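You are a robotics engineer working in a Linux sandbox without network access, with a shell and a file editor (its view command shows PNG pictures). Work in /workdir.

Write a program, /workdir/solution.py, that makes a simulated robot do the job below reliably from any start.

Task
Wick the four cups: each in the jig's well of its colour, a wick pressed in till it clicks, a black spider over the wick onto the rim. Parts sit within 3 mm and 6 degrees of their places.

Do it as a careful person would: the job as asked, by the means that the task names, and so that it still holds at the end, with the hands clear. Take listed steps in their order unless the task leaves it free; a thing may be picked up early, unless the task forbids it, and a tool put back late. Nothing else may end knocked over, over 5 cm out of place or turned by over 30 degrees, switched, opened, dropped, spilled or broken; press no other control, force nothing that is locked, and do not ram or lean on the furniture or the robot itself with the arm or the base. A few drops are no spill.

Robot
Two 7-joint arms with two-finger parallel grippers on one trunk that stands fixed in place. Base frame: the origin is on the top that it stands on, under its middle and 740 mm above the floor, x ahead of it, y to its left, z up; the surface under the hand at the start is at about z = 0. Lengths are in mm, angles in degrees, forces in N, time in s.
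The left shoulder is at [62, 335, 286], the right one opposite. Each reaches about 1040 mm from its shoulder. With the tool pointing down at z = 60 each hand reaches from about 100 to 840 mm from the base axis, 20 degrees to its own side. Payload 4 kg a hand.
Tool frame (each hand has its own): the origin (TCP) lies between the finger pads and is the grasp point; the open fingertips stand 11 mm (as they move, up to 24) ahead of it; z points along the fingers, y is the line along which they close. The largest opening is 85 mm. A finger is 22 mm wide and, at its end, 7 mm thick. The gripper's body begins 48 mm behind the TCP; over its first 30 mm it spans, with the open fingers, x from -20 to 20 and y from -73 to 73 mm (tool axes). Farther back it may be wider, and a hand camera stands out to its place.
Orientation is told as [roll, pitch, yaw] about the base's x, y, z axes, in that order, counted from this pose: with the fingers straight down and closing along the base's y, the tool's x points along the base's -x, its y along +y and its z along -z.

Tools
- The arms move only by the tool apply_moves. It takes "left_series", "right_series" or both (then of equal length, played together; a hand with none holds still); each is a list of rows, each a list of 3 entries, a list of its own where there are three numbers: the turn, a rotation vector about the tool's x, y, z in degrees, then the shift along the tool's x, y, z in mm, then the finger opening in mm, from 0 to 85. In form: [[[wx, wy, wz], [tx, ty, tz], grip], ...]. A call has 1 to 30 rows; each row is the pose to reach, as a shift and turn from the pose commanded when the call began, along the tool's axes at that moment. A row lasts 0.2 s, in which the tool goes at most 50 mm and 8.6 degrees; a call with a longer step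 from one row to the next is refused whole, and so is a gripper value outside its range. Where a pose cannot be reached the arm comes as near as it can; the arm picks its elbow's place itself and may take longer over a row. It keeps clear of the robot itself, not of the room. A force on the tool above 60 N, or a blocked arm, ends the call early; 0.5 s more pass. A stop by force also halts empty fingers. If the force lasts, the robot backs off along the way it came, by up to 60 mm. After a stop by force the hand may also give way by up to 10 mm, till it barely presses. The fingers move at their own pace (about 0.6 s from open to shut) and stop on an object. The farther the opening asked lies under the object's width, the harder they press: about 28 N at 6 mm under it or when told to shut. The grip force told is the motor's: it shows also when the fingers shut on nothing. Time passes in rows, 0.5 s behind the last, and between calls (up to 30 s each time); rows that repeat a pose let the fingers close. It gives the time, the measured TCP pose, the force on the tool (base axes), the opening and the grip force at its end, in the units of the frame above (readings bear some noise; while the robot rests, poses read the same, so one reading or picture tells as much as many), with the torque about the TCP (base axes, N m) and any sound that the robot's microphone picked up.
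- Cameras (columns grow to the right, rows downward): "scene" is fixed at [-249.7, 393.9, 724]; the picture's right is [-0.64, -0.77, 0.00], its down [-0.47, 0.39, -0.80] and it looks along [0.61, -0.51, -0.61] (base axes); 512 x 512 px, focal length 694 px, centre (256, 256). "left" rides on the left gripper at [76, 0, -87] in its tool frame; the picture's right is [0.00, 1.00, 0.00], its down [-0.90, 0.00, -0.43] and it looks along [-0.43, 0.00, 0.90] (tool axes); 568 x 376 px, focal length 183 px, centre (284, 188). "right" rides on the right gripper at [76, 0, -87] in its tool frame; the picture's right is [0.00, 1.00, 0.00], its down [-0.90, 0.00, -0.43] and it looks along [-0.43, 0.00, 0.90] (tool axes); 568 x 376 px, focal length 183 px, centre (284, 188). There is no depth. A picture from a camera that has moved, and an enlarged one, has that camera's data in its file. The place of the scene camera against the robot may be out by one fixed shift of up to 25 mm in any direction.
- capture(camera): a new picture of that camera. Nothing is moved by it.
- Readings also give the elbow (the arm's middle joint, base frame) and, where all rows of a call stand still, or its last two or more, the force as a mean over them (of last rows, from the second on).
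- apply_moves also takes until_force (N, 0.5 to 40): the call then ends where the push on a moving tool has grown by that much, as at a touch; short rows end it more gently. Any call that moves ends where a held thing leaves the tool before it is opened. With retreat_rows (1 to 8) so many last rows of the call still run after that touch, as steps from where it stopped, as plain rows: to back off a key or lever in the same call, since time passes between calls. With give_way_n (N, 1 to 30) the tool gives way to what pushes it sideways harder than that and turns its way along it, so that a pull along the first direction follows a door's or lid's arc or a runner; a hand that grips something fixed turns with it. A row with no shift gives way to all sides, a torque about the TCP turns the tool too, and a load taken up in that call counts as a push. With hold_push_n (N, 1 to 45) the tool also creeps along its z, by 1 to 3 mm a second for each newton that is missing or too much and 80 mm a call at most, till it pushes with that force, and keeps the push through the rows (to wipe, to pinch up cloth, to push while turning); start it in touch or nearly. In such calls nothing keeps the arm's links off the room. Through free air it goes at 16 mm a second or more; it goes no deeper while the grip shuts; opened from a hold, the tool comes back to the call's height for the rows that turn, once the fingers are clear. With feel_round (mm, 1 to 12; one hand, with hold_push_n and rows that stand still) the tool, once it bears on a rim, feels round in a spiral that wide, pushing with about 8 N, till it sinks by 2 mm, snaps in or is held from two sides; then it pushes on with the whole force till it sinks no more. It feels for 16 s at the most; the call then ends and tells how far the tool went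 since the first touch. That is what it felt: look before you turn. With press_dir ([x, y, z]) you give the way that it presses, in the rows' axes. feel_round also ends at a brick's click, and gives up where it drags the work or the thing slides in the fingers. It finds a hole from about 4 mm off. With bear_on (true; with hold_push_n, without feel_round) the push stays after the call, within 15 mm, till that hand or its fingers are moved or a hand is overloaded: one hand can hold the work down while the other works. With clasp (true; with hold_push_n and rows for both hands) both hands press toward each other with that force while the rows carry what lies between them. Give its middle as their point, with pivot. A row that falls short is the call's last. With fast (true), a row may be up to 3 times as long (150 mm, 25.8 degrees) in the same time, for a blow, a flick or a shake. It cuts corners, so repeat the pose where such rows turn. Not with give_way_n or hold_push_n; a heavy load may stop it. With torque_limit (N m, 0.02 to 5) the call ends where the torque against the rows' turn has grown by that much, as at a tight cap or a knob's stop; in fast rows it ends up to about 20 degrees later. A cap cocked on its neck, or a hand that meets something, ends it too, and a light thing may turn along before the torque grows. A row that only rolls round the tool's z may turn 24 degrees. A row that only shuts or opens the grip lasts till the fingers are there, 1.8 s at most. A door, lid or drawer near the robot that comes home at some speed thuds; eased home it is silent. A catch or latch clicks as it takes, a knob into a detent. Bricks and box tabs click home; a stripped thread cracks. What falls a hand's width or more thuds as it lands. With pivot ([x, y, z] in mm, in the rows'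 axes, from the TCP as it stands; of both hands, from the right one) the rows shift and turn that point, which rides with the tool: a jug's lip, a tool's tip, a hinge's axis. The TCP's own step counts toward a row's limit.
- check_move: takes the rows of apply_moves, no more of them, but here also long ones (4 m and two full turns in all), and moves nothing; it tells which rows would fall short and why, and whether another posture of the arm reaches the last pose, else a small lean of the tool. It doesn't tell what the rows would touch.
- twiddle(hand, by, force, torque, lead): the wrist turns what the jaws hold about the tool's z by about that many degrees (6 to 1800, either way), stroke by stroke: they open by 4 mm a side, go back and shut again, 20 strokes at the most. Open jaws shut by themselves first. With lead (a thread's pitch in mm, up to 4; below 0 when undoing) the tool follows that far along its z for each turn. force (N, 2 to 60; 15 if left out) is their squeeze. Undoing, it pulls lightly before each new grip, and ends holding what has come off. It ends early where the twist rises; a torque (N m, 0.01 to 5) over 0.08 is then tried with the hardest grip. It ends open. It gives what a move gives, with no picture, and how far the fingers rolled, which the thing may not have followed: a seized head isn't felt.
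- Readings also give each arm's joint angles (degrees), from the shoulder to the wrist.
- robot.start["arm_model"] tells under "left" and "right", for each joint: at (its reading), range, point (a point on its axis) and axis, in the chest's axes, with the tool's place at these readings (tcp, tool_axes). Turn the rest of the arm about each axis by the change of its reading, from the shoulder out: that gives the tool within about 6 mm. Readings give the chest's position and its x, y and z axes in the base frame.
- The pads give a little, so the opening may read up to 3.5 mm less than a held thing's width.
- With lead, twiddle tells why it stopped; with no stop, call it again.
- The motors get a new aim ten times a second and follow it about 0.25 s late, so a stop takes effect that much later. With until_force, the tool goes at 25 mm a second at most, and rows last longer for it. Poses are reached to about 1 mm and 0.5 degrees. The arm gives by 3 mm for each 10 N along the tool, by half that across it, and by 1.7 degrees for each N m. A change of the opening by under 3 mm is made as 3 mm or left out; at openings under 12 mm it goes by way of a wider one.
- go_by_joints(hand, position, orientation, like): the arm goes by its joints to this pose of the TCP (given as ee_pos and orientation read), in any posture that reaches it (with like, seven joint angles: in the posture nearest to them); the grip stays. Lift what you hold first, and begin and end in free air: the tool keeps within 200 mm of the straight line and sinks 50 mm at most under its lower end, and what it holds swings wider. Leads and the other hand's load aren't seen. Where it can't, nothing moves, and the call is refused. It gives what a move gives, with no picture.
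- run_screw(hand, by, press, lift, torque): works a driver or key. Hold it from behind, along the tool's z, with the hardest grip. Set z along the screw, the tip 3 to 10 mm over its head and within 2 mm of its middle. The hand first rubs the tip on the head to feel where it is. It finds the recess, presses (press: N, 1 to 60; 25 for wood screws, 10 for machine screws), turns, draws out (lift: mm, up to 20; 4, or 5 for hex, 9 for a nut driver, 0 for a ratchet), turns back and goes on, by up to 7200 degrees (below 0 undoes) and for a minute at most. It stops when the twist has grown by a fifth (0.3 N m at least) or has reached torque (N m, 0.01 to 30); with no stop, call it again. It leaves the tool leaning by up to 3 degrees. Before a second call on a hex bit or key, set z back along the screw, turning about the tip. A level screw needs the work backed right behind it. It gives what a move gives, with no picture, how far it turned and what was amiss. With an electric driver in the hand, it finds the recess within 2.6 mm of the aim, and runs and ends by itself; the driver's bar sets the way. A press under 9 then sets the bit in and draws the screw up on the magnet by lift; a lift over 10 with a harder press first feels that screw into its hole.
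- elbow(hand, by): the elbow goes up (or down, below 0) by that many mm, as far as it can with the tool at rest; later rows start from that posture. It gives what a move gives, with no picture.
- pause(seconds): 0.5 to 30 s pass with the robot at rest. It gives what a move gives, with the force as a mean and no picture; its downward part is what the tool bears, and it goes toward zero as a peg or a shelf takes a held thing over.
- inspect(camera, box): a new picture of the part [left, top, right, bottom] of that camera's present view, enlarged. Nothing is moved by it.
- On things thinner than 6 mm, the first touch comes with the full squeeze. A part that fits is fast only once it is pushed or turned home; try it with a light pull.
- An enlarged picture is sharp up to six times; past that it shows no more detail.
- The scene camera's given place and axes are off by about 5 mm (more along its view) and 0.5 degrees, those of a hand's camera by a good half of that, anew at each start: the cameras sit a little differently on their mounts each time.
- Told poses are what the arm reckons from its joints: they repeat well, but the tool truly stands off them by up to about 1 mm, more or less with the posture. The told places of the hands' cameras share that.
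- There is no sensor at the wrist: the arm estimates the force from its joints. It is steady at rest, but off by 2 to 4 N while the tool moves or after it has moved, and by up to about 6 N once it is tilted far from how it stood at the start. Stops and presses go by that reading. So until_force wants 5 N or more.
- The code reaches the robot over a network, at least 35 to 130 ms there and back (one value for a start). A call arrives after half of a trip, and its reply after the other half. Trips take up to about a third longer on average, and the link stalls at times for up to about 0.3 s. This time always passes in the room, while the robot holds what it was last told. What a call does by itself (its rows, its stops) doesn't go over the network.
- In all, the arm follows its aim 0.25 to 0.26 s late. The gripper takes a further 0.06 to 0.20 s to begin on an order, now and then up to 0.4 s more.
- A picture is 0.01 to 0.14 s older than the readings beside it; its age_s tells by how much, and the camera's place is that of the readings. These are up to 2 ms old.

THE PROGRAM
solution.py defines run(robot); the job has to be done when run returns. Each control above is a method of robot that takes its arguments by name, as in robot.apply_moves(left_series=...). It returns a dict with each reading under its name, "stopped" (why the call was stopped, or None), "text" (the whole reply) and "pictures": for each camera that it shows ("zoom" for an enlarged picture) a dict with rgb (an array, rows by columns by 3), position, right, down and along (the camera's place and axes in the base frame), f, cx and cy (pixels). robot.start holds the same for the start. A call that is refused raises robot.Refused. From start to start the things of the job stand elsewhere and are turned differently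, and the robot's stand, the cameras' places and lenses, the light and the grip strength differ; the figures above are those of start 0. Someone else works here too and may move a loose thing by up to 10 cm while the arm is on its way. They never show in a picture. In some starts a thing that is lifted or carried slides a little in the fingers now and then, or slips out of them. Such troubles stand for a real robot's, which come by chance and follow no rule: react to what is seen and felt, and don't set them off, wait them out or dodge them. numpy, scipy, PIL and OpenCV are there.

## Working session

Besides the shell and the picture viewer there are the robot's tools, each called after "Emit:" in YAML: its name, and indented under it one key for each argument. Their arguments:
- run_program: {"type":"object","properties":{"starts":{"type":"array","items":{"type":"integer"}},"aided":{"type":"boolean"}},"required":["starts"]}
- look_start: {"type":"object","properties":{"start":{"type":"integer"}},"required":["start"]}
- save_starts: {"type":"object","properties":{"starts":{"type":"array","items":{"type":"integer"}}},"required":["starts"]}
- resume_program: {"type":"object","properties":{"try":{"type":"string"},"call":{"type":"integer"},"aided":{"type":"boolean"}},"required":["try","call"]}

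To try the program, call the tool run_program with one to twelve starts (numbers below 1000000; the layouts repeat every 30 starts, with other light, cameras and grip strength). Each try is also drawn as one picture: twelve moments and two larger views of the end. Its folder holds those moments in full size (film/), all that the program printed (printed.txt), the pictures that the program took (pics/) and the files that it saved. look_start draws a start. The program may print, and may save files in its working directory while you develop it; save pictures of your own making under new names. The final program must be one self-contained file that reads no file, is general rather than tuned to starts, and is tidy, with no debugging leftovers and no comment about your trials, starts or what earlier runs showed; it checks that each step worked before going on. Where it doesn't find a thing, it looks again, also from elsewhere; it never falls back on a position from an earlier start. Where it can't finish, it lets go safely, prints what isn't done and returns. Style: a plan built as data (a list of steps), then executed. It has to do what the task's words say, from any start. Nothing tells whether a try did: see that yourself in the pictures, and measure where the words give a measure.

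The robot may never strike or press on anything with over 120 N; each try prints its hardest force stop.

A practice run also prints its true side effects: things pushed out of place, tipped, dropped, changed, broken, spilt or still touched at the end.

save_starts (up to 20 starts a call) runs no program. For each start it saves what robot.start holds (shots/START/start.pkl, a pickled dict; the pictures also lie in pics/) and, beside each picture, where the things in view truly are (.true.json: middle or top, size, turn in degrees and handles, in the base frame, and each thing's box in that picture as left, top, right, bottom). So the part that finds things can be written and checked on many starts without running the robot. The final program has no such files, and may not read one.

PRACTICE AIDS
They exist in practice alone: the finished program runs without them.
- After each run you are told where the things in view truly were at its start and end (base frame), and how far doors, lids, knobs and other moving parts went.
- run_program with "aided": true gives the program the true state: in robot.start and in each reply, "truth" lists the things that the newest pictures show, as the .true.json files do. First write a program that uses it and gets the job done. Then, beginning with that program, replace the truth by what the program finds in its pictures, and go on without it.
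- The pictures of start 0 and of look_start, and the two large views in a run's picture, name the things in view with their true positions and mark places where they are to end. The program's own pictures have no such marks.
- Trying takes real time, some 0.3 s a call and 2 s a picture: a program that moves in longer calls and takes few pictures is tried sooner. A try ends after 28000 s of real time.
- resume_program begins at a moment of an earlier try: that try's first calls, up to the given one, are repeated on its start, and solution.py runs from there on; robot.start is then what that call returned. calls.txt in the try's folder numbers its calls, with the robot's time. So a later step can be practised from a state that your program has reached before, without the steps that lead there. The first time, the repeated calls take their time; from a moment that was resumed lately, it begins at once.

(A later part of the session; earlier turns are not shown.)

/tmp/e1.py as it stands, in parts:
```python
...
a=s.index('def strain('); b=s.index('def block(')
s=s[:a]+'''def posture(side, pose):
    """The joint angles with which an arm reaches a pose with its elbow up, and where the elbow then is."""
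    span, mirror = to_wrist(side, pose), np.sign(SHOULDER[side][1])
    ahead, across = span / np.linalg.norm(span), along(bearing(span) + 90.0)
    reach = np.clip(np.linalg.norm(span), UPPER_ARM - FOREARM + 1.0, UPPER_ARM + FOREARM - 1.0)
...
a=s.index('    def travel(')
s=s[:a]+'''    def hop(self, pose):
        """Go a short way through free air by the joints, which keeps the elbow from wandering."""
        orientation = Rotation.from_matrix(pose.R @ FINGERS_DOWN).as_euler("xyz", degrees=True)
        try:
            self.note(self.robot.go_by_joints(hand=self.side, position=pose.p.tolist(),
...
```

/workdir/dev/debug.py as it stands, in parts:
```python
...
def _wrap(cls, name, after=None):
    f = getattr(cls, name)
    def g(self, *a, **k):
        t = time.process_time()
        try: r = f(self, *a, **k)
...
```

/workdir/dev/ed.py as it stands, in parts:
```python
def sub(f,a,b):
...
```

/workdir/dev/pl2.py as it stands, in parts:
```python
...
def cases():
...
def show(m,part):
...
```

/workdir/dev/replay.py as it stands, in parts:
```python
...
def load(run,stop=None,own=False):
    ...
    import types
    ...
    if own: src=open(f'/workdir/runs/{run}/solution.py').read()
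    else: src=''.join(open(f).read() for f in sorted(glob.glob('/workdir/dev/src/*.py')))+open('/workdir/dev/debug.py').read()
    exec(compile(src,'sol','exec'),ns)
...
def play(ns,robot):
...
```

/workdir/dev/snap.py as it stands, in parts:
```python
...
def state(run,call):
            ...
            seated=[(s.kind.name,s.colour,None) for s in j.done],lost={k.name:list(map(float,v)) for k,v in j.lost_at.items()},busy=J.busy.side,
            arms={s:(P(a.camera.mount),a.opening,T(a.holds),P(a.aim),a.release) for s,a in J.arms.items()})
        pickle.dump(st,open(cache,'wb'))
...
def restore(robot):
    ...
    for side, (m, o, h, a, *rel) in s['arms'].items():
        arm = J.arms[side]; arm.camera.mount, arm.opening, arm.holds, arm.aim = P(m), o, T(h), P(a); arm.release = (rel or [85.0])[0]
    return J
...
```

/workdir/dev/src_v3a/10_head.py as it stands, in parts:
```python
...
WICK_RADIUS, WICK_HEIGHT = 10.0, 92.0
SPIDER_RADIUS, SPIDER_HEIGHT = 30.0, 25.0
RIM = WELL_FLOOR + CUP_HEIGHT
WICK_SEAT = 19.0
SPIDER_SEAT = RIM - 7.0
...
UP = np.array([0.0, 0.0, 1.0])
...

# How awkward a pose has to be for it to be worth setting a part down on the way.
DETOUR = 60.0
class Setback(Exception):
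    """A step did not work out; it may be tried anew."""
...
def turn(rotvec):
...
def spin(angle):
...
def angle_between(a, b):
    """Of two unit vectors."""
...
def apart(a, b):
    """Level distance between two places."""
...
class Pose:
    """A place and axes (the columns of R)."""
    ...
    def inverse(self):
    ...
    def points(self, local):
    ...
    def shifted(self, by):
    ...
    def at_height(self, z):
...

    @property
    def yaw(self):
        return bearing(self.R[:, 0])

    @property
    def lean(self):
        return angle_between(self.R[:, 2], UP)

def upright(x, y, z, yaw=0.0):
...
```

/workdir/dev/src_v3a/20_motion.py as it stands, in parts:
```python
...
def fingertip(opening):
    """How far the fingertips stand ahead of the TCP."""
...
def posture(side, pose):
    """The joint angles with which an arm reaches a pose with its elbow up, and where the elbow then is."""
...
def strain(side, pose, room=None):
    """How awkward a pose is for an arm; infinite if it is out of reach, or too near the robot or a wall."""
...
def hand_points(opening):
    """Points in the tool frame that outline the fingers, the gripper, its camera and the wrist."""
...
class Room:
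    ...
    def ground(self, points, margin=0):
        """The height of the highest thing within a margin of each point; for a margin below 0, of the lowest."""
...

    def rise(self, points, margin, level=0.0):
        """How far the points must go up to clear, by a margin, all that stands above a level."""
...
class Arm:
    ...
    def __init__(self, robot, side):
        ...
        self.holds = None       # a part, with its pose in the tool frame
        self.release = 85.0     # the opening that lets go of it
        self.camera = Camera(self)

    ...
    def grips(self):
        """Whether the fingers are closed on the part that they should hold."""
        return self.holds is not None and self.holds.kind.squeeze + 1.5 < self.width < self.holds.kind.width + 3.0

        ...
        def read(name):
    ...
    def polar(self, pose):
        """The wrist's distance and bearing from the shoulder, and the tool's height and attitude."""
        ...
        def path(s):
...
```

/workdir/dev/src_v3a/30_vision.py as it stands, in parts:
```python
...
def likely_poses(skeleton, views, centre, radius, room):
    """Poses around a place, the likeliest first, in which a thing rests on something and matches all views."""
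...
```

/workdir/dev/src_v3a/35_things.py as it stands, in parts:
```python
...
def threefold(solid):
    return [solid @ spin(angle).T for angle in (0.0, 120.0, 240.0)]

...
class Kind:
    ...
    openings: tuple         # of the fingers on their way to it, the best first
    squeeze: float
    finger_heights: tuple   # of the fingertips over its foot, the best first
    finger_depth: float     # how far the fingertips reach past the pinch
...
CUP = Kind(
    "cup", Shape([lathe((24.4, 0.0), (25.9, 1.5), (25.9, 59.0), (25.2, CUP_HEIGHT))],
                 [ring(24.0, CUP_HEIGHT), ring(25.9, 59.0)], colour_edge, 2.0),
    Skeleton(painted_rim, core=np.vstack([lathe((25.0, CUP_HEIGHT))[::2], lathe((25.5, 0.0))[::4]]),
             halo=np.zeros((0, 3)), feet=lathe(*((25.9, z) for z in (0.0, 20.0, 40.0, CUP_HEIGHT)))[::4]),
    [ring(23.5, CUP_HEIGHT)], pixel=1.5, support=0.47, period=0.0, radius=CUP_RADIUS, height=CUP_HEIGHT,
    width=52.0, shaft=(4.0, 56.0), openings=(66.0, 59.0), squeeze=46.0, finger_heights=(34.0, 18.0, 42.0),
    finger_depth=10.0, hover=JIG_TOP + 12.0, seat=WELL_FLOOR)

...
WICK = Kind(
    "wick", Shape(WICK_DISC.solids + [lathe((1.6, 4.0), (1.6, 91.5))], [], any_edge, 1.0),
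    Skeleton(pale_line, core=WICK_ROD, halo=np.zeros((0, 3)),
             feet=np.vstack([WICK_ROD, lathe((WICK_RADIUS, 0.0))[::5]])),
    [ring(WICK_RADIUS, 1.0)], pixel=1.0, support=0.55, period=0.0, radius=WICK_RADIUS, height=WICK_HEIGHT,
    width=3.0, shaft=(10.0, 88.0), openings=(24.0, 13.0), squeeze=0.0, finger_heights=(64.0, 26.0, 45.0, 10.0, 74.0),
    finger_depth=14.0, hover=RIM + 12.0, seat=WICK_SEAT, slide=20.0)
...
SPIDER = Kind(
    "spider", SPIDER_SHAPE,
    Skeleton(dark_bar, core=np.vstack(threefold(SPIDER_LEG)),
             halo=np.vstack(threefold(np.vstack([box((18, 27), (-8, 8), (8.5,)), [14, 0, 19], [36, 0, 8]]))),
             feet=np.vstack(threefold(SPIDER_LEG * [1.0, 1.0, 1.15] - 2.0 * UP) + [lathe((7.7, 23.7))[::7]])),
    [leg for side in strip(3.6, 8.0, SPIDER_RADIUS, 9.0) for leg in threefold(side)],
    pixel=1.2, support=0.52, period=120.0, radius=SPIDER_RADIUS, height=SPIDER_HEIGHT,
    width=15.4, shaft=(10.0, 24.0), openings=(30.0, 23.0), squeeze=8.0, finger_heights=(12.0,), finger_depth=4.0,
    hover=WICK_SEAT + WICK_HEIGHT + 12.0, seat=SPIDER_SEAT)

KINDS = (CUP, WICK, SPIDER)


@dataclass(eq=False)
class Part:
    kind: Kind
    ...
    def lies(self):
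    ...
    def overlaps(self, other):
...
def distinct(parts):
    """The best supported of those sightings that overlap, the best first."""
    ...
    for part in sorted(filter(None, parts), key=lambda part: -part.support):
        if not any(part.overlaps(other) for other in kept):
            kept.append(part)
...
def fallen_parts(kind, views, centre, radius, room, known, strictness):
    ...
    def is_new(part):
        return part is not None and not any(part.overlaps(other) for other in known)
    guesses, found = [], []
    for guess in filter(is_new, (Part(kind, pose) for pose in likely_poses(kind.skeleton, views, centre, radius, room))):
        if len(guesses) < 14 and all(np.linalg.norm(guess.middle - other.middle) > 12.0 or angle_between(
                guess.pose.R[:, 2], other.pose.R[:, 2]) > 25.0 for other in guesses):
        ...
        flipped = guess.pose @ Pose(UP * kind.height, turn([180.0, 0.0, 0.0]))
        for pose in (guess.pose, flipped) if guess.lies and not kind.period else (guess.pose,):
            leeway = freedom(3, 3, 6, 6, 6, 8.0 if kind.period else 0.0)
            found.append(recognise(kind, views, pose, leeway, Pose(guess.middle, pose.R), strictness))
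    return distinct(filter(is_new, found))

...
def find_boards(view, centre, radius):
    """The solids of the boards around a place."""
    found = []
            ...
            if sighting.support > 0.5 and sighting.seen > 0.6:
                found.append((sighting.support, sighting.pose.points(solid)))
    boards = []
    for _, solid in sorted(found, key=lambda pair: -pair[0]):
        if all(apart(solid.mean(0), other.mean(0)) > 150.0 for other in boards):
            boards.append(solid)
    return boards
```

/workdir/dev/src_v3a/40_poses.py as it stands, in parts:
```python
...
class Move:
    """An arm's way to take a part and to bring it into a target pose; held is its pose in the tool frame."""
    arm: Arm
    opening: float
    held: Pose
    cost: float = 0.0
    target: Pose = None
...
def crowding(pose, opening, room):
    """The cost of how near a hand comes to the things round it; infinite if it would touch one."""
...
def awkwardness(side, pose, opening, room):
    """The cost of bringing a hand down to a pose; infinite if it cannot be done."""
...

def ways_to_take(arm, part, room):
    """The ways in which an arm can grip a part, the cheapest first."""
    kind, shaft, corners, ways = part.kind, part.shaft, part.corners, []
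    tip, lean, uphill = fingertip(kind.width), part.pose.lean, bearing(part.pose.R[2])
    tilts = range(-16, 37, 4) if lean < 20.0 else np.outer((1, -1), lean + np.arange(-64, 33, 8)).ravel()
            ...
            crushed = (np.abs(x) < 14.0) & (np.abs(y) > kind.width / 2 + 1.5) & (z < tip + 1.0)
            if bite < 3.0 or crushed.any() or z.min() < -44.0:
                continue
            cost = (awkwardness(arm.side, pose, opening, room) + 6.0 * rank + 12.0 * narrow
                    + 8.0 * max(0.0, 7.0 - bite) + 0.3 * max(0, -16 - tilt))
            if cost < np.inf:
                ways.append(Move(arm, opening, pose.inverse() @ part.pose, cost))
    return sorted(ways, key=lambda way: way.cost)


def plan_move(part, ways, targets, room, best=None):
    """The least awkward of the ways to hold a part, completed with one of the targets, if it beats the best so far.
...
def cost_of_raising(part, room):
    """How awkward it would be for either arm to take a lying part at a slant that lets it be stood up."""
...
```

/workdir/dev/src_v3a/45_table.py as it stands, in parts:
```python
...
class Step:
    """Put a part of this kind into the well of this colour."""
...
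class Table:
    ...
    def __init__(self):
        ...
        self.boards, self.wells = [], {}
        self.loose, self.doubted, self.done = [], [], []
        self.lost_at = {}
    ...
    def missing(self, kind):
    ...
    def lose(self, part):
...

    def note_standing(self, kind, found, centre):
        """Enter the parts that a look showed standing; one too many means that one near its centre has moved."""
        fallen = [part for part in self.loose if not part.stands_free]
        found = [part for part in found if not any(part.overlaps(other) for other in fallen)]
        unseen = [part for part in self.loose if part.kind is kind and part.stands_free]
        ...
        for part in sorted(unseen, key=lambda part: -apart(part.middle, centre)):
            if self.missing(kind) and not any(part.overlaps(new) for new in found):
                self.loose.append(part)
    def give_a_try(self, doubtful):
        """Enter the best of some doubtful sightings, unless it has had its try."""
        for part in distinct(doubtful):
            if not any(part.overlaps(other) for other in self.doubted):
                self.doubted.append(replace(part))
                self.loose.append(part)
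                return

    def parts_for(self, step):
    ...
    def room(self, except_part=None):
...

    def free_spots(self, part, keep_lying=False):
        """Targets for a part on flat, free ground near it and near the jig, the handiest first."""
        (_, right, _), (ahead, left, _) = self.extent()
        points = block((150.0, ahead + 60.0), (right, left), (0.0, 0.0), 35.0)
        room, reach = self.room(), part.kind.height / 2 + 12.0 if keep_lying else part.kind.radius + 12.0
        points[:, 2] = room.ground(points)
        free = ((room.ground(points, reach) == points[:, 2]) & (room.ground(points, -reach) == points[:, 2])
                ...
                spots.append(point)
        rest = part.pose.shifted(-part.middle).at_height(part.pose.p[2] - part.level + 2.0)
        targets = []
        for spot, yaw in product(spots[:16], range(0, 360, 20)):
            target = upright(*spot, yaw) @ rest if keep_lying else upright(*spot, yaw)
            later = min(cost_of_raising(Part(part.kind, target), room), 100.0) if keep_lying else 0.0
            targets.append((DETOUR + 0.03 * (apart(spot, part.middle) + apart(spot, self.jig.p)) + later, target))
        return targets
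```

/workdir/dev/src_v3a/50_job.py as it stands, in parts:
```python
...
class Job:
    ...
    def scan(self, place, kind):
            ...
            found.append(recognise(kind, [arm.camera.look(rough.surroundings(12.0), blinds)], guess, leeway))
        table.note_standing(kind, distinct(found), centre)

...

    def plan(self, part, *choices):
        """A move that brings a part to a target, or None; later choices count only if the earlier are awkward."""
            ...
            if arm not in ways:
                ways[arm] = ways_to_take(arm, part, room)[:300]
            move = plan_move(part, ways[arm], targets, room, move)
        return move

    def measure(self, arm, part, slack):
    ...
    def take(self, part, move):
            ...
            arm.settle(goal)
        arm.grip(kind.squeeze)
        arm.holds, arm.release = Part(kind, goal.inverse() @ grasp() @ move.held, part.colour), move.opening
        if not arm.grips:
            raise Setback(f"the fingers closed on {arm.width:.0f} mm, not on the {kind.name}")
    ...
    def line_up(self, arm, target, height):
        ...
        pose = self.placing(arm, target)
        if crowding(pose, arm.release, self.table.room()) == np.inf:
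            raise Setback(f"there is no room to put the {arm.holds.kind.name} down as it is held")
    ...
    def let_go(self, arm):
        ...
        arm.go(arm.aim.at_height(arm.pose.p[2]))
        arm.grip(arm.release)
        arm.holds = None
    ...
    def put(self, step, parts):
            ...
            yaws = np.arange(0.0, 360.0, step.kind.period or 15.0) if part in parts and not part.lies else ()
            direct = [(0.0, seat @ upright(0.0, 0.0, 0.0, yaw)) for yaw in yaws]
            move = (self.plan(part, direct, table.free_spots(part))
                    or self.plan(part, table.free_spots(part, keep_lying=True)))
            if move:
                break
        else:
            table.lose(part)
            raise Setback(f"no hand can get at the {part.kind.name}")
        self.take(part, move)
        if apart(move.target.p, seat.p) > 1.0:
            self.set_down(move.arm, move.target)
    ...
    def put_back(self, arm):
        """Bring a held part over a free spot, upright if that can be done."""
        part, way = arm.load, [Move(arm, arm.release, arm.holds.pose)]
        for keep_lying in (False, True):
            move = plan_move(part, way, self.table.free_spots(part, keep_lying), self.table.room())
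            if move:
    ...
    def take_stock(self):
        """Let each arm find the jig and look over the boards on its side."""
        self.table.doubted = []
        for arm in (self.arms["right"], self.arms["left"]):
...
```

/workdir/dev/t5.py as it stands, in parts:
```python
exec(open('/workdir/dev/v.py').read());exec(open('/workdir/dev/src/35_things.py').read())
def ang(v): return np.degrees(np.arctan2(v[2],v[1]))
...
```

```bash
cd /workdir; cat > /tmp/e.py <<'E'
exec(open('/workdir/dev/ed.py').read())
# one board of each size
sub('35_things.py','''    """The solids of the boards around a place."""''','''    """The solids of the boards around a place; there is one of each size."""''')
sub('35_things.py','''                found.append((sighting.support, sighting.pose.points(solid)))
    boards = []
    for _, solid in sorted(found, key=lambda pair: -pair[0]):
        if all(apart(solid.mean(0), other.mean(0)) > 150.0 for other in boards):
            boards.append(solid)
    return boards
''','''                found.append((sighting.support, half, sighting.pose.points(solid)))
    boards = {}
    for _, half, solid in sorted(found, key=lambda entry: -entry[0]):
        if all(apart(solid.mean(0), other.mean(0)) > 150.0 for other in boards.values()):
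            boards.setdefault(half, solid)
    return list(boards.values())
''')
# sightings that are sunk into something
sub('20_motion.py','''    def rise(self, points, margin, level=0.0):''','''    def buries(self, points):
        """Whether the points lie so deep in something that no thing can be there."""
        return np.max(self.ground(points, -4) - points[:, 2]) > 10.0

    def rise(self, points, margin, level=0.0):''')
sub('35_things.py','''        return part is not None and not any(part.overlaps(other) for other in known)
    guesses, found = [], []
    for guess in filter(is_new, (Part(kind, pose) for pose in likely_poses(kind.skeleton, views, centre, radius, room))):
''','''        return part is not None and not any(part.overlaps(other) for other in known)
    poses, guesses, found = likely_poses(kind.skeleton, views, centre, radius, room), [], []
    for guess in filter(is_new, (Part(kind, pose) for pose in poses)):
''')
sub('35_things.py','''        for pose in (guess.pose, flipped) if guess.lies and not kind.period else (guess.pose,):''',
'''        for pose in (guess.pose, flipped) if guess.lies or kind is SPIDER else (guess.pose,):''')
sub('35_things.py','''    return distinct(filter(is_new, found))''','''    return distinct(part for part in filter(is_new, found) if not room.buries(part.corners))''')
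sub('50_job.py','''        table.note_standing(kind, distinct(found), centre)''',
'''        table.note_standing(kind, [part for part in distinct(found) if not rests.buries(part.corners)], centre)''')
# sightings that came to nothing
sub('45_table.py','self.loose, self.doubted, self.done = [], [], []','self.loose, self.tried_in_vain, self.done = [], [], []')
sub('45_table.py','''    def note_standing(self, kind, found, centre):''','''    def tries_at(self, part):
        """How often a hand has come in vain for a part that showed in this pose."""
        return sum(part.overlaps(other) and angle_between(part.pose.R[:, 2], other.pose.R[:, 2]) < 45.0
                   for other in self.tried_in_vain)

    def note_standing(self, kind, found, centre):''')
sub('45_table.py','''        found = [part for part in found if not any(part.overlaps(other) for other in fallen)]''',
'''        found = [part for part in found if self.tries_at(part) < 2 and not any(map(part.overlaps, fallen))]''')
sub('45_table.py','''            if self.missing(kind) and not any(part.overlaps(new) for new in found):''','''            if self.missing(kind) and not any(map(part.overlaps, found)):''')
sub('45_table.py','''        for part in distinct(doubtful):
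            if not any(part.overlaps(other) for other in self.doubted):
                self.doubted.append(replace(part))
                self.loose.append(part)
                return
''','''        self.loose += [part for part in distinct(doubtful) if not self.tries_at(part)][:1]
''')
sub('50_job.py','self.table.doubted = []','self.table.tried_in_vain = []')
sub('35_things.py','not any(part.overlaps(other) for other in known)','not any(map(part.overlaps, known))')
sub('35_things.py','not any(part.overlaps(other) for other in kept)','not any(map(part.overlaps, kept))')
# the width that a move closes on
sub('20_motion.py','''        self.release = 85.0     # the opening that lets go of it
''','''        self.move = None        # the way in which it was taken
''')
sub('20_motion.py','self.holds.kind.squeeze + 1.5 < self.width < self.holds.kind.width + 3.0','self.opening + 1.5 < self.width < self.move.width + 3.0')
sub('35_things.py','    squeeze: float\n','')
sub('35_things.py',''' squeeze=46.0, finger_heights=(34.0, 18.0, 42.0),
    finger_depth=10.0, hover''',''' finger_heights=(34.0, 18.0, 42.0), finger_depth=10.0,
    hover''')
sub('35_things.py',' squeeze=0.0,',''); sub('35_things.py',' squeeze=8.0,','')
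sub('40_poses.py','''    opening: float
    held: Pose''','''    opening: float
    width: float
    held: Pose''')
sub('40_poses.py','''def ways_to_take(arm, part, room):
    """The ways in which an arm can grip a part, the cheapest first."""
    kind, shaft, corners, ways = part.kind, part.shaft, part.corners, []
''','''def ways_by_shaft(arm, part, room, least_bite):
    """The ways in which an arm can grip a part round its axis, with the pads reaching at least so far over it."""
    kind, shaft, corners = part.kind, part.shaft, part.corners
''')
sub('40_poses.py','''            if bite < 3.0 or crushed.any() or z.min() < -44.0:
                continue
            cost = (awkwardness(arm.side, pose, opening, room) + 6.0 * rank + 12.0 * narrow
                    + 8.0 * max(0.0, 7.0 - bite) + 0.3 * max(0, -16 - tilt))
            if cost < np.inf:
                ways.append(Move(arm, opening, pose.inverse() @ part.pose, cost))
    return sorted(ways, key=lambda way: way.cost)
''','''            if bite >= least_bite and not crushed.any() and z.min() >= -44.0:
                cost = (awkwardness(arm.side, pose, opening, room) + 6.0 * rank + 12.0 * narrow
                        + 8.0 * max(0.0, 7.0 - bite) + 0.3 * max(0, -16 - tilt))
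                yield Move(arm, opening, kind.width, pose.inverse() @ part.pose, cost)


def ways_by_leg(arm, part, room, opening=20.0):
    """The ways in which an arm can grip an overturned spider by the end of a leg."""
    for yaw, tilt in product((0.0, 120.0, 240.0), (0.0, 23.0, 46.0, 70.0, 95.0)):
        R = turn([0.0, -tilt, 0.0])
        grip = upright(0.0, 0.0, 0.0, yaw) @ Pose(LEG_END - R[:, 2] * (fingertip(LEG_WIDTH) - 6.0), R)
        yield Move(arm, opening, LEG_WIDTH, grip.inverse(), awkwardness(arm.side, part.pose @ grip, opening, room))


def ways_to_take(arm, part, room, least_bite):
    """The cheapest ways in which an arm can grip a part."""
    ways = ways_by_leg(arm, part, room) if part.overturned else ways_by_shaft(arm, part, room, least_bite)
    return sorted((way for way in ways if way.cost < np.inf), key=lambda way: way.cost)[:300]
''')
sub('10_head.py','''SPIDER_RADIUS, SPIDER_HEIGHT = 30.0, 25.0
''','''SPIDER_RADIUS, SPIDER_HEIGHT = 30.0, 25.0
LEG_WIDTH, LEG_END = 6.6, np.array([25.0, 0.0, 5.0])
''')
sub('10_head.py','''# How awkward a pose has''','''# How far under a part's width the fingers are told to close.
SQUEEZE = 7.0

# How awkward a pose has''')
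sub('35_things.py','''KINDS = (CUP, WICK, SPIDER)
''','''KINDS = (CUP, WICK, SPIDER)

# Poses just over a spot, one for each raised leg, from which a spider settles on its feet.
NEARLY_RIGHTED = [Pose(30.0 * UP, turn([0.0, -45.0, 0.0]) @ spin(yaw)) for yaw in (0.0, 120.0, 240.0)]
''')
sub('35_things.py','''    @property
    def stands_free(self):''','''    @property
    def overturned(self):
        """Whether it is a spider with its feet in the air."""
        return self.kind is SPIDER and self.pose.lean > 100.0

    @property
    def stands_free(self):''')
sub('50_job.py','''    def plan(self, part, *choices):''','''    def plan(self, part, choices, least_bite):''')
sub('50_job.py','''ways_to_take(arm, part, room)[:300]
            move = plan_move(part, ways[arm], targets, room, move)
        return move
''','''ways_to_take(arm, part, room, least_bite)
            move = plan_move(part, ways[arm], targets, room, move)
        return move

    def choose_move(self, part, seats):
        """A move that brings a part to one of the seats, else upright onto a free spot, else there as it lies."""
        spots = self.table.free_spots(part)
        choices = [[(0.0, seat) for seat in seats], spots]
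        if part.overturned:
            choices = [[(cost, spot @ pose) for cost, spot in spots] for pose in NEARLY_RIGHTED]
        return (self.plan(part, choices, least_bite=3.0)
                or self.plan(part, [self.table.free_spots(part, keep_lying=True)], least_bite=1.0))
''')
sub('50_job.py','''            direct = [(0.0, seat @ upright(0.0, 0.0, 0.0, yaw)) for yaw in yaws]
            move = (self.plan(part, direct, table.free_spots(part))
                    or self.plan(part, table.free_spots(part, keep_lying=True)))
            if move:
                break
        else:
            table.lose(part)
            raise Setback(f"no hand can get at the {part.kind.name}")
        self.take(part, move)
''','''            move = self.choose_move(part, [seat @ upright(0.0, 0.0, 0.0, yaw) for yaw in yaws])
            if move:
                break
        table.tried_in_vain.append(part)
        if move is None:
            table.lose(part)
            raise Setback(f"no hand can get at the {part.kind.name}")
        self.take(part, move)
        table.tried_in_vain.remove(part)
''')
sub('50_job.py','''        arm.grip(kind.squeeze)
        arm.holds, arm.release = Part(kind, goal.inverse() @ grasp() @ move.held, part.colour), move.opening
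''','''        arm.grip(max(0.0, move.width - SQUEEZE))
        arm.holds, arm.move = Part(kind, goal.inverse() @ grasp() @ move.held, part.colour), move
''')
sub('50_job.py','crowding(pose, arm.release,','crowding(pose, arm.move.opening,')
sub('50_job.py','arm.grip(arm.release)','arm.grip(arm.move.opening)')
sub('50_job.py','[Move(arm, arm.release, arm.holds.pose)]','[replace(arm.move, held=arm.holds.pose)]')
E
python3 /tmp/e.py; sed -i 's/self.plan(part, \*choices)/XX/' dev/src/50_job.py; dev/build.sh; awk 'length>120{print FILENAME": "FNR}' dev/src/*.py
python3 - <<'E'
s=open('/workdir/dev/snap.py').read()
s=s.replace("P(a.aim),a.release)","P(a.aim),85.0)").replace("; arm.release = (rel or [85.0])[0]","")
open('/workdir/dev/snap.py','w').write(s)
s=open('/workdir/dev/debug.py').read()
s=s.replace("def g(self, *a, **k):\n        t = time.process_time()","def g(self, *a, **k):\n        t = time.process_time()")
open('/workdir/dev/debug.py','w').write(s)
E
cd dev; (python3 cacheplan.py /workdir/dev/cp5.pkl 049_start8:940 >/dev/null &) ; cat > /tmp/b.py <<'E'
import sys; sys.path.insert(0,'/workdir/dev')
from pl2 import *
seen=set()
for name,j,part in cases():
    if name not in ('start6:1154','start12:439') or name in seen: continue
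    seen.add(name); t0=time.time(); m=j.choose_move(part,[]); print(name,f'{time.time()-t0:.0f}s',show(m,part))
# overturned spiders at many places
rng=np.random.default_rng(0)
t=j.table; t.boards=t.boards[:2]; base=[p for p in t.loose if p.kind is SPIDER][1:]
t.done=[Step(k,c) for k in (CUP,WICK) for c in t.wells]
for k in range(14):
    x,y=rng.uniform(300,430),rng.uniform(-400,60); z=t.rests().ground(np.array([x,y,0.]))
    lean=180 if k<10 else 126
    p=Part(SPIDER,Pose(np.array([x,y,0.]),spin(rng.uniform(0,360))@turn([0,-lean,0]))); p.pose=p.pose.shifted(UP*(z-p.level))
    t.loose=[b for b in base if apart(b.middle,p.middle)>55]+[p]
    t0=time.time(); m=j.choose_move(p,[]); print(np.round(p.middle),lean,f'{time.time()-t0:.0f}s',show(m,p),flush=True)
E
python3 /tmp/b.py
```

```text
1847 solution.py
start6:1154 1s cost159 r open24 tcp[ -5.8 -22.8  81.2] from[296.  -7.  34. -53.  16.] s1 roll0.00 to [ 346. -100.   12.] L90 [506.  52.  36.  29.  16.] s0
start12:439 2s cost172 r open24 tcp[-2.6 23.5 77.8] from[500.  54.  26.  15.  16.] s0 roll-0.00 to [238. 253.  21.] L96 [650.  59.  36. -70.  16.] s3
[ 383. -276.   20.] 180 2s cost95 r open20 tcp[-12.5  21.7 -13. ] from[338.  14.  46.  60.   0.] s1 roll-0.00 to [ 387. -193.   27.] L180 [365.  20.  40. -65.   0.] s2
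[302. -26.  12.] 180 1s cost85 r open20 tcp[-12.5  21.7 -13. ] from[414.  51.  38. -22.   0.] s0 roll-0.00 to [353. -58.  27.] L180 [409.  40.  40. -72.   0.] s2
[379. -64.  12.] 180 1s cost87 l open20 tcp[-12.5  21.7 -13. ] from[525. -54.  38. -51.   0.] s1 roll-0.00 to [319. -25.  27.] L180 [467. -54.  40.  10.   0.] s0
[422. -25.  12.] 180 1s cost102 l open20 tcp[ 25.   0. -13.] from[ 492.  -47.   38. -132.   -0.] s14 roll0.00 to [353.  43.  27.] L180 [434. -47.  40. -32.  -0.] s0
[ 411. -385.   12.] 180 1s cost91 r open20 tcp[-12.5  21.7 -13. ] from[375. -10.  38. -27.   0.] s0 roll-0.00 to [ 387. -193.   27.] L180 [368.  20.  40. -58.   0.] s1
[323.  -3.  13.] 180 1s cost84 r open20 tcp[ 25.   0. -13.] from[442.  50.  38. -35.  -0.] s0 roll0.00 to [353. -58.  27.] L180 [418.  46.  40.  49.  -0.] s1
[ 339. -206.   13.] 180 1s cost89 l open20 tcp[-12.5 -21.7 -13. ] from[632. -62.  38.  13.   0.] s0 roll0.00 to [ 387. -125.   27.] L180 [571. -57.  40. -73.   0.] s2
[316. -92.  12.] 180 1s cost85 r open20 tcp[ 25.   0. -13.] from[377.  44.  38.   9.  -0.] s0 roll0.00 to [387. -92.  27.] L180 [420.  40.  40.  53.  -0.] s1
[ 380. -224.   13.] 180 2s cost90 l open20 tcp[-12.5 -21.7 -13. ] from[668. -60.  38.  -1.   0.] s0 roll0.00 to [ 387. -125.   27.] L180 [566. -57.  40. -84.   0.] s3
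[428. -85.  12.] 180 2s cost110 l open20 tcp[-12.5 -21.7 -13. ] from[ 539.  -51.   38. -135.    0.] s17 roll0.00 to [387. -25.  27.] L180 [491. -51.  40. -75.   0.] s2
[ 383. -229.   13.] 126 1s cost97 l open20 tcp[37.9  0.  -7.5] from[638. -57.  55. -74.  -8.] s3 roll0.00 to [313. -17.  22.] L126 [405. -55.  57.   3.  -8.] s0
[ 398. -168.   13.] 126 0s cost177 r open20 tcp[41.9  0.  -1.2] from[380.  11.  55. -80.  16.] s2 roll0.00 to [353. -92.  30.] L45 [ 598.   67.   59. -147.  -65.] s45
[354.  13.  13.] 126 0s cost209 r open20 tcp[41.9  0.  -1.2] from[437.  63.  55.  94.  16.] s3 roll0.00 to [353. -92.  30.] L45 [ 598.   67.   59. -147.  -65.] s45
[ 351. -146.   13.] 126 1s cost126 r open20 tcp[42.9  0.   6.6] from[387.  -2.  51. -62.  41.] s3 roll0.00 to [286. 211.  38.] L45 [564.  45.  73.  95. -40.] s9
```

```bash
cd /workdir/dev; cat > /tmp/b.py <<'E'
import sys; sys.path.insert(0,'/workdir/dev')
from pl2 import *
for name,j,part in cases():
    if name=='start12:439': break
t=j.table; t.boards=t.boards[:2]; t.done=[Step(k,c) for k in (CUP,WICK) for c in t.wells]
p=Part(SPIDER,Pose(np.array([380,-60,25.]),spin(200)@turn([0,-180,0]))); t.loose=[p]; room=t.room(p)
for arm in j.arms.values():
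  for w in ways_by_leg(arm,p,room):
    g=p.pose@w.held.inverse(); pts=hand_points(20.); body=g.points(pts)[pts[:,2]<-30]
    if abs(arm.polar(g)[4]-46)<2:
        print(arm.side,np.round(arm.polar(g)),strain(arm.side,g,room),crowding(g,20.,room),body[:,2].min(),np.round(posture(arm.side,g)[0]))
        for k,tp in enumerate(NEARLY_RIGHTED):
            res=[]
            for c,s in t.free_spots(p):
                h=s@tp@w.held.inverse(); res.append((strain(arm.side,h,room),crowding(h,20.,room),h.points(pts)[:,2].min(),*arm.polar(h)))
            res=np.array(res); print('    ',k,(res[:,0]<np.inf).sum(),(res[:,1]<np.inf).sum(),((res[:,0]+res[:,1])<np.inf).sum(),res[np.argmin(res[:,0])])
E
python3 /tmp/b.py
```

```text
left [641. -29.  33.  49.  46.] 1.7149740690025275 inf 12.817336998099567 [ 29.  69.   0.  59. -33.  87. -36.]
     0 4 21 0 [ 29.8   inf   8.8 654.7 -30.5  51.5 -89.5 -89. ]
     1 0 0 0 [   inf    inf -284.7  362.7  -10.6   11.3  -40.2 -160.6]
     2 0 0 0 [   inf    inf -284.7  628.9  -55.5   11.3  106.2 -160.6]
left [706. -67.  33. -33.  46.] inf 0.0 12.817336998099552 [ 67.  80.   0.  32.  24. 108.  32.]
     0 0 0 0 [   inf    inf -284.7  362.7  -10.6   11.3  -40.2 -160.6]
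     1 0 0 0 [   inf    inf -284.7  628.9  -55.5   11.3  106.2 -160.6]
     2 4 21 0 [ 29.8   inf   8.8 654.7 -30.5  51.5 -89.5 -89. ]
left [ 256.  -63.   33. -157.   46.] inf inf 12.817336998099538 [ 63.  50.   0. 142. 161.  58.  -6.]
     0 0 0 0 [   inf    inf -284.7  628.9  -55.5   11.3  106.2 -160.6]
     1 4 21 0 [ 29.8   inf   8.8 654.7 -30.5  51.5 -89.5 -89. ]
     2 0 0 0 [   inf    inf -284.7  362.7  -10.6   11.3  -40.2 -160.6]
right [670.  33.  33. -13.  46.] 4.337014510237339 inf 12.817336998099567 [ 33.  73.   0.  49. -10. 104. -11.]
     0 8 21 0 [ 33.2   inf   8.8 617.6  30.9  51.5  89.1 -89. ]
     1 0 0 0 [   inf    inf -284.7  700.8   59.4   11.3 -110.2 -160.6]
     2 0 0 0 [   inf    inf -284.7  387.6   23.1   11.3   27.7 -160.6]
right [ 273.    4.   33. -104.   46.] inf 0.0 12.817336998099552 [   4.   50.    0.  139. -111.   49.   11.]
     0 0 0 0 [   inf    inf -284.7  700.8   59.4   11.3 -110.2 -160.6]
     1 0 0 0 [   inf    inf -284.7  387.6   23.1   11.3   27.7 -160.6]
     2 8 21 0 [ 33.2   inf   8.8 617.6  30.9  51.5  89.1 -89. ]
right [458.  75.  33.  65.  46.] inf inf 12.817336998099538 [ 75.  53.   0. 104.  50.  58.  24.]
     0 0 0 0 [   inf    inf -284.7  387.6   23.1   11.3   27.7 -160.6]
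     1 8 21 0 [ 33.2   inf   8.8 617.6  30.9  51.5  89.1 -89. ]
     2 0 0 0 [   inf    inf -284.7  700.8   59.4   11.3 -110.2 -160.6]
```

```bash
cd /workdir; cat > /tmp/e.py <<'E'
exec(open('/workdir/dev/ed.py').read())
sub('35_things.py','''# Poses just over a spot, one for each raised leg, from which a spider settles on its feet.
NEARLY_RIGHTED = [Pose(30.0 * UP, turn([0.0, -45.0, 0.0]) @ spin(yaw)) for yaw in (0.0, 120.0, 240.0)]
''','''# Poses on a spot. A spider on its head is first laid on its side, with any one leg raised;
# from there it is turned so far that it settles on its feet.
STANDING = Pose(np.zeros(3))
ON_ITS_SIDE = [Pose(20.5 * UP, R) for R in threefold_turns(126.0)]
NEARLY_RIGHTED = [Pose(9.0 * UP, R) for R in threefold_turns(30.0)]
'''.replace('''[Pose(20.5 * UP, R) for R in threefold_turns(126.0)]''','''[Pose(20.5 * UP, turn([0.0, -126.0, 0.0]) @ spin(yaw)) for yaw in LEG_YAWS]''').replace('''[Pose(9.0 * UP, R) for R in threefold_turns(30.0)]''','''[Pose(9.0 * UP, turn([0.0, -30.0, 0.0]) @ spin(yaw)) for yaw in LEG_YAWS]'''))
sub('10_head.py','''LEG_WIDTH, LEG_END = 6.6, np.array([25.0, 0.0, 5.0])''','''LEG_YAWS, LEG_WIDTH, LEG_END = (0.0, 120.0, 240.0), 6.6, np.array([25.0, 0.0, 5.0])''')
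sub('35_things.py','for angle in (0.0, 120.0, 240.0)]','for angle in LEG_YAWS]')
sub('40_poses.py','product((0.0, 120.0, 240.0), (0.0, 23.0, 46.0, 70.0, 95.0))','product(LEG_YAWS, range(0, 101, 10))')
sub('35_things.py','''    @property
    def lies(self):''','''    @property
    def as_it_rests(self):
        """Its pose, moved to just over the origin."""
        return self.pose.shifted(-self.middle).at_height(self.pose.p[2] - self.level + 2.0)

    @property
    def lies(self):''')
sub('45_table.py','''    def free_spots(self, part, keep_lying=False):
        """Targets for a part on flat, free ground near it and near the jig, the handiest first."""''','''    def free_spots(self, part, rest):
        """Targets, with their costs, in which a part rests so on flat, free ground near it and near the jig."""''')
sub('45_table.py','''        room, reach = self.room(), part.kind.height / 2 + 12.0 if keep_lying else part.kind.radius + 12.0
''','''        room, resting = self.room(), Part(part.kind, rest)
        reach = np.linalg.norm(resting.corners[:, :2], axis=1).max() + 12.0
''')
sub('45_table.py','''        rest = part.pose.shifted(-part.middle).at_height(part.pose.p[2] - part.level + 2.0)
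''','')
sub('45_table.py','''            target = upright(*spot, yaw) @ rest if keep_lying else upright(*spot, yaw)
            later = min(cost_of_raising(Part(part.kind, target), room), 100.0) if keep_lying else 0.0
''','''            target = upright(*spot, yaw) @ rest
            later = min(cost_of_raising(Part(part.kind, target), room), 100.0) if resting.lies else 0.0
''')
sub('50_job.py','''        spots = self.table.free_spots(part)
        choices = [[(0.0, seat) for seat in seats], spots]
        if part.overturned:
            choices = [[(cost, spot @ pose) for cost, spot in spots] for pose in NEARLY_RIGHTED]
        return (self.plan(part, choices, least_bite=3.0)
                or self.plan(part, [self.table.free_spots(part, keep_lying=True)], least_bite=1.0))
''','''        rests = [STANDING] if not part.overturned else ON_ITS_SIDE if part.pose.lean > 150.0 else NEARLY_RIGHTED
        choices = [[(0.0, seat) for seat in seats]] + [self.table.free_spots(part, rest) for rest in rests]
        return (self.plan(part, choices, least_bite=3.0)
                or self.plan(part, [self.table.free_spots(part, part.as_it_rests)], least_bite=1.0))
''')
sub('50_job.py','''        for keep_lying in (False, True):
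            move = plan_move(part, way, self.table.free_spots(part, keep_lying), self.table.room())''','''        for rest in (STANDING, part.as_it_rests):
            move = plan_move(part, way, self.table.free_spots(part, rest), self.table.room())''')
E
python3 /tmp/e.py; dev/build.sh; awk 'length>120{print FILENAME": "FNR}' dev/src/*.py
cd dev; cat > /tmp/b.py <<'E'
import sys; sys.path.insert(0,'/workdir/dev')
from pl2 import *
seen=set()
for name,j,part in cases():
    if name not in ('start6:1154','start12:439') or name in seen: continue
    seen.add(name); t0=time.time(); m=j.choose_move(part,[]); print(name,f'{time.time()-t0:.0f}s',show(m,part)); J=j
j=J
rng=np.random.default_rng(0)
t=j.table; t.boards=t.boards[:2]; base=[p for p in t.loose if p.kind is SPIDER][1:]
t.done=[Step(k,c) for k in (CUP,WICK) for c in t.wells]
for k in range(8):
    x,y=rng.uniform(300,430),rng.uniform(-400,60); z=t.rests().ground(np.array([x,y,0.]))
    p=Part(SPIDER,Pose(np.array([x,y,0.]),spin(rng.uniform(0,360))@turn([0,-180,0]))); p.pose=p.pose.shifted(UP*(z-p.level))
    for _ in range(4):
        t.loose=[b for b in base if apart(b.middle,p.middle)>55]+[p]
        t0=time.time(); m=j.choose_move(p,[]); print(np.round(p.middle),round(p.pose.lean),f'{time.time()-t0:.0f}s',show(m,p),flush=True)
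        if not m or m.target.lean<50: break
        p=Part(SPIDER,m.target)
E
python3 /tmp/b.py
```

```text
1853 solution.py
start6:1154 1s cost159 r open24 tcp[ -5.8 -22.8  81.2] from[296.  -7.  34. -53.  16.] s1 roll0.00 to [ 346. -100.   12.] L90 [506.  52.  36.  29.  16.] s0
start12:439 1s cost172 r open24 tcp[-2.6 23.5 77.8] from[500.  54.  26.  15.  16.] s0 roll-0.00 to [238. 253.  21.] L96 [650.  59.  36. -70.  16.] s3
[ 383. -276.   20.] 180 2s cost113 r open20 tcp[-18.3 -31.7  -8.8] from[498. -13.  42. -33.  40.] s1 roll0.00 to [353. -58.  20.] L126 [372.  36.  55.  64. -14.] s5
[352. -48.  13.] 126 1s cost147 r open20 tcp[-21.4 -37.    8.1] from[582.  65.  50.  35.  46.] s1 roll0.00 to [252. 278.  17.] L30 [592.  48.  45.  92. -50.] s20
[302. -26.  12.] 180 2s cost117 r open20 tcp[-17.   29.4 -10.6] from[569.  45.  36. -16.  30.] s0 roll-0.00 to [387. -25.  20.] L126 [398.  30.  54.  70. -24.] s9
[385. -15.  13.] 126 1s cost147 r open20 tcp[-21.4  37.    8.1] from[627.  63.  50.  37.  46.] s1 roll0.00 to [252. 278.  17.] L30 [592.  48.  45.  92. -50.] s20
[379. -64.  12.] 180 2s cost122 l open20 tcp[-17.   29.4 -10.6] from[642. -65.  36. -39.  30.] s5 roll-0.00 to [ 353. -159.   20.] L126 [468. -55.  54. -25. -24.] s8
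[ 355. -169.   13.] 126 2s cost155 r open20 tcp[-21.4  37.    8.1] from[344. -13.  50. -67.  46.] s4 roll0.00 to [252. 278.  17.] L30 [592.  48.  45.  92. -50.] s20
[422. -25.  12.] 180 3s cost139 l open20 tcp[ 31.2   0.  -11.9] from[ 425.  -58.   37. -121.   20.] s5 roll0.00 to [ 455. -294.   20.] L126 [592. -52.  53. -28. -34.] s7
[ 457. -304.   13.] 126 1s cost157 r open20 tcp[42.7  0.   8.1] from[485. -26.  50. -54.  46.] s2 roll0.00 to [252. 278.  17.] L30 [592.  48.  45.  92. -50.] s20
[ 411. -385.   12.] 180 2s cost121 r open20 tcp[-17.   29.4 -10.6] from[526. -18.  36. -19.  30.] s0 roll-0.00 to [353.   9.  20.] L126 [388.  37.  54.  63. -24.] s9
[352.  19.  13.] 126 2s cost154 r open20 tcp[-21.4  37.    8.1] from[644.  67.  50.  33.  46.] s8 roll0.00 to [252. 278.  17.] L30 [592.  48.  45.  92. -50.] s20
[323.  -3.  13.] 180 2s cost128 r open20 tcp[ 31.2   0.  -11.9] from[538.  43.  37. -28.  20.] s0 roll0.00 to [353.  76.  20.] L126 [460.  36.  53.  84. -34.] s16
[348.  85.  13.] 126 2s cost153 r open20 tcp[42.7  0.   8.1] from[652.  75.  50.  45.  46.] s9 roll0.00 to [252. 278.  17.] L30 [592.  48.  45.  92. -50.] s20
[ 339. -206.   13.] 180 3s cost110 r open20 tcp[-18.3  31.7  -8.8] from[500.  45.  34.  26.  40.] s0 roll-0.00 to [353. -92.  20.] L126 [353.  31.  55.  69. -14.] s5
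[352. -82.  13.] 126 2s cost148 r open20 tcp[-21.4  37.    8.1] from[552.  63.  50.  37.  46.] s1 roll0.00 to [252. 278.  17.] L30 [592.  48.  45.  92. -50.] s20
[316. -92.  12.] 180 2s cost112 r open20 tcp[36.6  0.  -8.8] from[586.  47.  34.   6.  40.] s0 roll0.00 to [353.   9.  20.] L126 [400.  45.  55.  35. -14.] s4
[355.  19.  13.] 126 2s cost163 l open20 tcp[42.7  0.   8.1] from[344. -13.  50.  93.  46.] s8 roll0.00 to [ 455. -294.    9.] L30 [554. -75.  37.  55. -50.] s25
```

```bash
cd /workdir; sed -i 's/Pose(9.0 \* UP, turn(\[0.0, -30.0, 0.0\])/Pose(10.5 * UP, turn([0.0, -35.0, 0.0])/' dev/src/35_things.py; cat > dev/t_rest.py <<'E'
def test(job, robot):
    t = job.table
    for step in make_plan(t):
        job.carry_out(step)
    job.review(); job.withdraw()
    print('done:', len(t.done))
E
sed -n '1146,1152p' runs/049_start6/calls.txt | cut -c1-120; grep -n "^ *115[0-9]\|^ *114[5-9]" runs/049_start6/calls.txt | cut -c1-100 | head; (cd dev; python3 snap.py dev/t_rest.py 049_start8:844 049_start6:1158 2>&1 | tail -1) & 
cat > /tmp/a.py <<'E'
import sys; sys.path.insert(0,'/workdir/dev')
from replay import *
ns,r=load('049_start0',stop=182); play(ns,r); print(open('/tmp/dev.log').read()[-900:])
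E
sleep 240; wait; python3 /tmp/a.py | cut -c1-250
```

```text
1146 1515.4 s pause
1147 1516.4 s apply_moves
1148 1517.7 s apply_moves
1149 1519.2 s apply_moves
1150 1520.3 s go_by_joints
1151 1521.8 s go_by_joints
1152 1523.2 s go_by_joints
1145:1145 1514.4 s apply_moves
1146:1146 1515.4 s pause
1147:1147 1516.4 s apply_moves
1148:1148 1517.7 s apply_moves
1149:1149 1519.2 s apply_moves
1150:1150 1520.3 s go_by_joints
1151:1151 1521.8 s go_by_joints
1152:1152 1523.2 s go_by_joints
1153:1153 1524.2 s pause
1154:1154 1524.3 s inspect
With the wick for the purple well: no hand can get at the wick.
DIVERGED at 145 apply_moves inspect
.  275.7   9.2] yaw0 lean0.0 s0.75, purple cup@[307.3 190.4   7.5] yaw0 lean0.0 s0.63] 
 150.6 p128 scan [307. 190.] [purple cup@[392.9 209.7   8.6] yaw0 lean0.0 s0.83, teal cup@[373.3 295.    8.6] yaw0 lean0.0 s0.83, pink cup@[307.5 190.1   8.6] yaw0 lean0.0 s0.81, orange cup@[287.7 276.    7.3] yaw0 lean0.0 s0.72] 
 150.6 p128 is_home False the cup for the purple well purple cup@[392.9 209.7   8.6] yaw0 lean0.0 s0.83 seat [ 195.7 -163.2   14. ] yaw-50.7 
 150.6 p128 plan purple cup@[392.9 209.7   8.6] yaw0 lean0.0 s0.83 -> cost0 left open66 tcp@[ 0.   0.  55.1] to [ 195.7 -163.2   14. ] yaw-65.7 lean0 polar[516. -75.  69.  -6.  -0.] from polar[354. -21.  64.   6.  -0.] roll0.00 
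 157.9 p134 measure purple cup@[393.1 209.6   8.2] yaw0 lean0.1 s0.83 
 163.2 p139 measure purple cup@[392.9 209.6   7.6] yaw0 lean0.0 s0.83 
 164.5 p140 take l[393.3 209.5  63.5] w51.7 
 171.5 p145 END cpu 18
```

```bash
cd /workdir; cat > /tmp/a.py <<'E'
import sys; sys.path.insert(0,'/workdir/dev')
from replay import *
ns,r=load('049_start0',stop=182); exec(open('/workdir/dev/t_drop.py').read(),ns); play(ns,r); print(open('/tmp/dev.log').read()[-700:])
E
python3 /tmp/a.py | cut -c1-250; tail -3 solution.py; ls runs/049_start*/state*
```

```text
With the cup for the purple well: the left hand: test drop.
6] yaw0 lean0.0 s0.83, orange cup@[287.7 276.    7.3] yaw0 lean0.0 s0.72] 
 208.9 p180 scan [243.  52.] [purple cup@[243.5  52.4   0.7] yaw0 lean0.0 s0.83, pink cup@[307.1 189.3   8.8] yaw0 lean0.0 s0.78, teal cup@[373.3 295.    8.6] yaw0 lean0.0 s0.83, orange cup@[287.7 276.    7.3] yaw0 lean0.0 s0.72] 
 208.9 p180 is_home False the cup for the purple well purple cup@[243.5  52.4   0.7] yaw0 lean0.0 s0.83 seat [ 195.7 -163.2   14. ] yaw-50.7 
 208.9 p180 plan purple cup@[243.5  52.4   0.7] yaw0 lean0.0 s0.83 -> cost0 left open66 tcp@[ 0.   0.  55.1] to [ 195.7 -163.2   14. ] yaw-20.7 lean0 polar[516. -75.  69.  -6.  -0.] from polar[336. -57.  56.  -3.  -0.] roll0.00 
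 213.0 p183 END cpu 22

        job.carry_out(step)
    job.review(); job.withdraw()
    print('done:', len(t.done))
runs/049_start6/state1158.pkl
runs/049_start8/state844.pkl
```

Emit:
resume_program:
  try: "049_start8"
  call: 844

```text
start 8: the program ran to its end; ended at 1715 s after 479 calls; force stops 0; side effects: none; picture: runs/050_start8/film.png
truly, at the start (base frame, mm): wicking jig middle [275.0, 3.0, 16.0], turned -90.0 degrees; candle cup middle [292.0, 256.0, 38.0], turned -85.0 degrees; wick spider middle [294.0, -286.0, 20.0], turned -90.0 degrees; candle cup middle [373.0, 351.0, 38.0], turned -85.0 degrees; wick spider middle [313.0, -366.0, 20.0], turned -96.0 degrees; candle cup middle [286.0, 344.0, 38.0], turned -85.0 degrees; wick spider middle [386.0, -286.0, 20.0], turned -90.0 degrees; candle cup middle [380.0, 263.0, 38.0], turned -85.0 degrees; wick spider middle [386.0, -368.0, 20.0], turned -90.0 degrees; stiff wick middle [268.0, -217.0, 54.0], turned -90.0 degrees; stiff wick middle [316.0, -217.0, 54.0], turned -90.0 degrees; stiff wick middle [364.0, -217.0, 54.0], turned -90.0 degrees; stiff wick middle [412.0, -217.0, 54.0], turned -90.0 degrees; wicking leaflet middle [602.0, -7.0, 133.0], turned -85.0 degrees; wick board middle [340.0, -302.0, 4.0], turned -90.0 degrees; cup board middle [333.0, 304.0, 4.0], turned -85.0 degrees
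truly, at the end (base frame, mm): wicking jig middle [275.0, 3.0, 16.0], turned -90.0 degrees; candle cup middle [284.0, 120.0, 44.0], turned -115.0 degrees; wick spider middle [290.0, 120.0, 79.0], turned -90.0 degrees; candle cup middle [283.0, 43.0, 44.0], turned -145.0 degrees; wick spider middle [290.0, -35.0, 79.0], turned -90.0 degrees; candle cup middle [283.0, -35.0, 44.0], turned -145.0 degrees; wick spider middle [279.0, 37.0, 79.0], turned 150.0 degrees; candle cup middle [283.0, -114.0, 44.0], turned -131.0 degrees; wick spider middle [289.0, -114.0, 79.0], turned -90.0 degrees; stiff wick middle [284.0, 120.0, 65.0], turned -56.0 degrees; stiff wick middle [283.0, 43.0, 65.0], turned -55.0 degrees; stiff wick middle [283.0, -35.0, 65.0], turned -52.0 degrees; stiff wick middle [283.0, -114.0, 65.0], turned -59.0 degrees; cup board middle [333.0, 304.0, 4.0], turned -85.0 degrees; wick board middle [340.0, -302.0, 4.0], turned -90.0 degrees
With the spider for the teal well: the spider is no longer where it was.
With the spider for the teal well: the spider is no longer where it was.
done: 12
```

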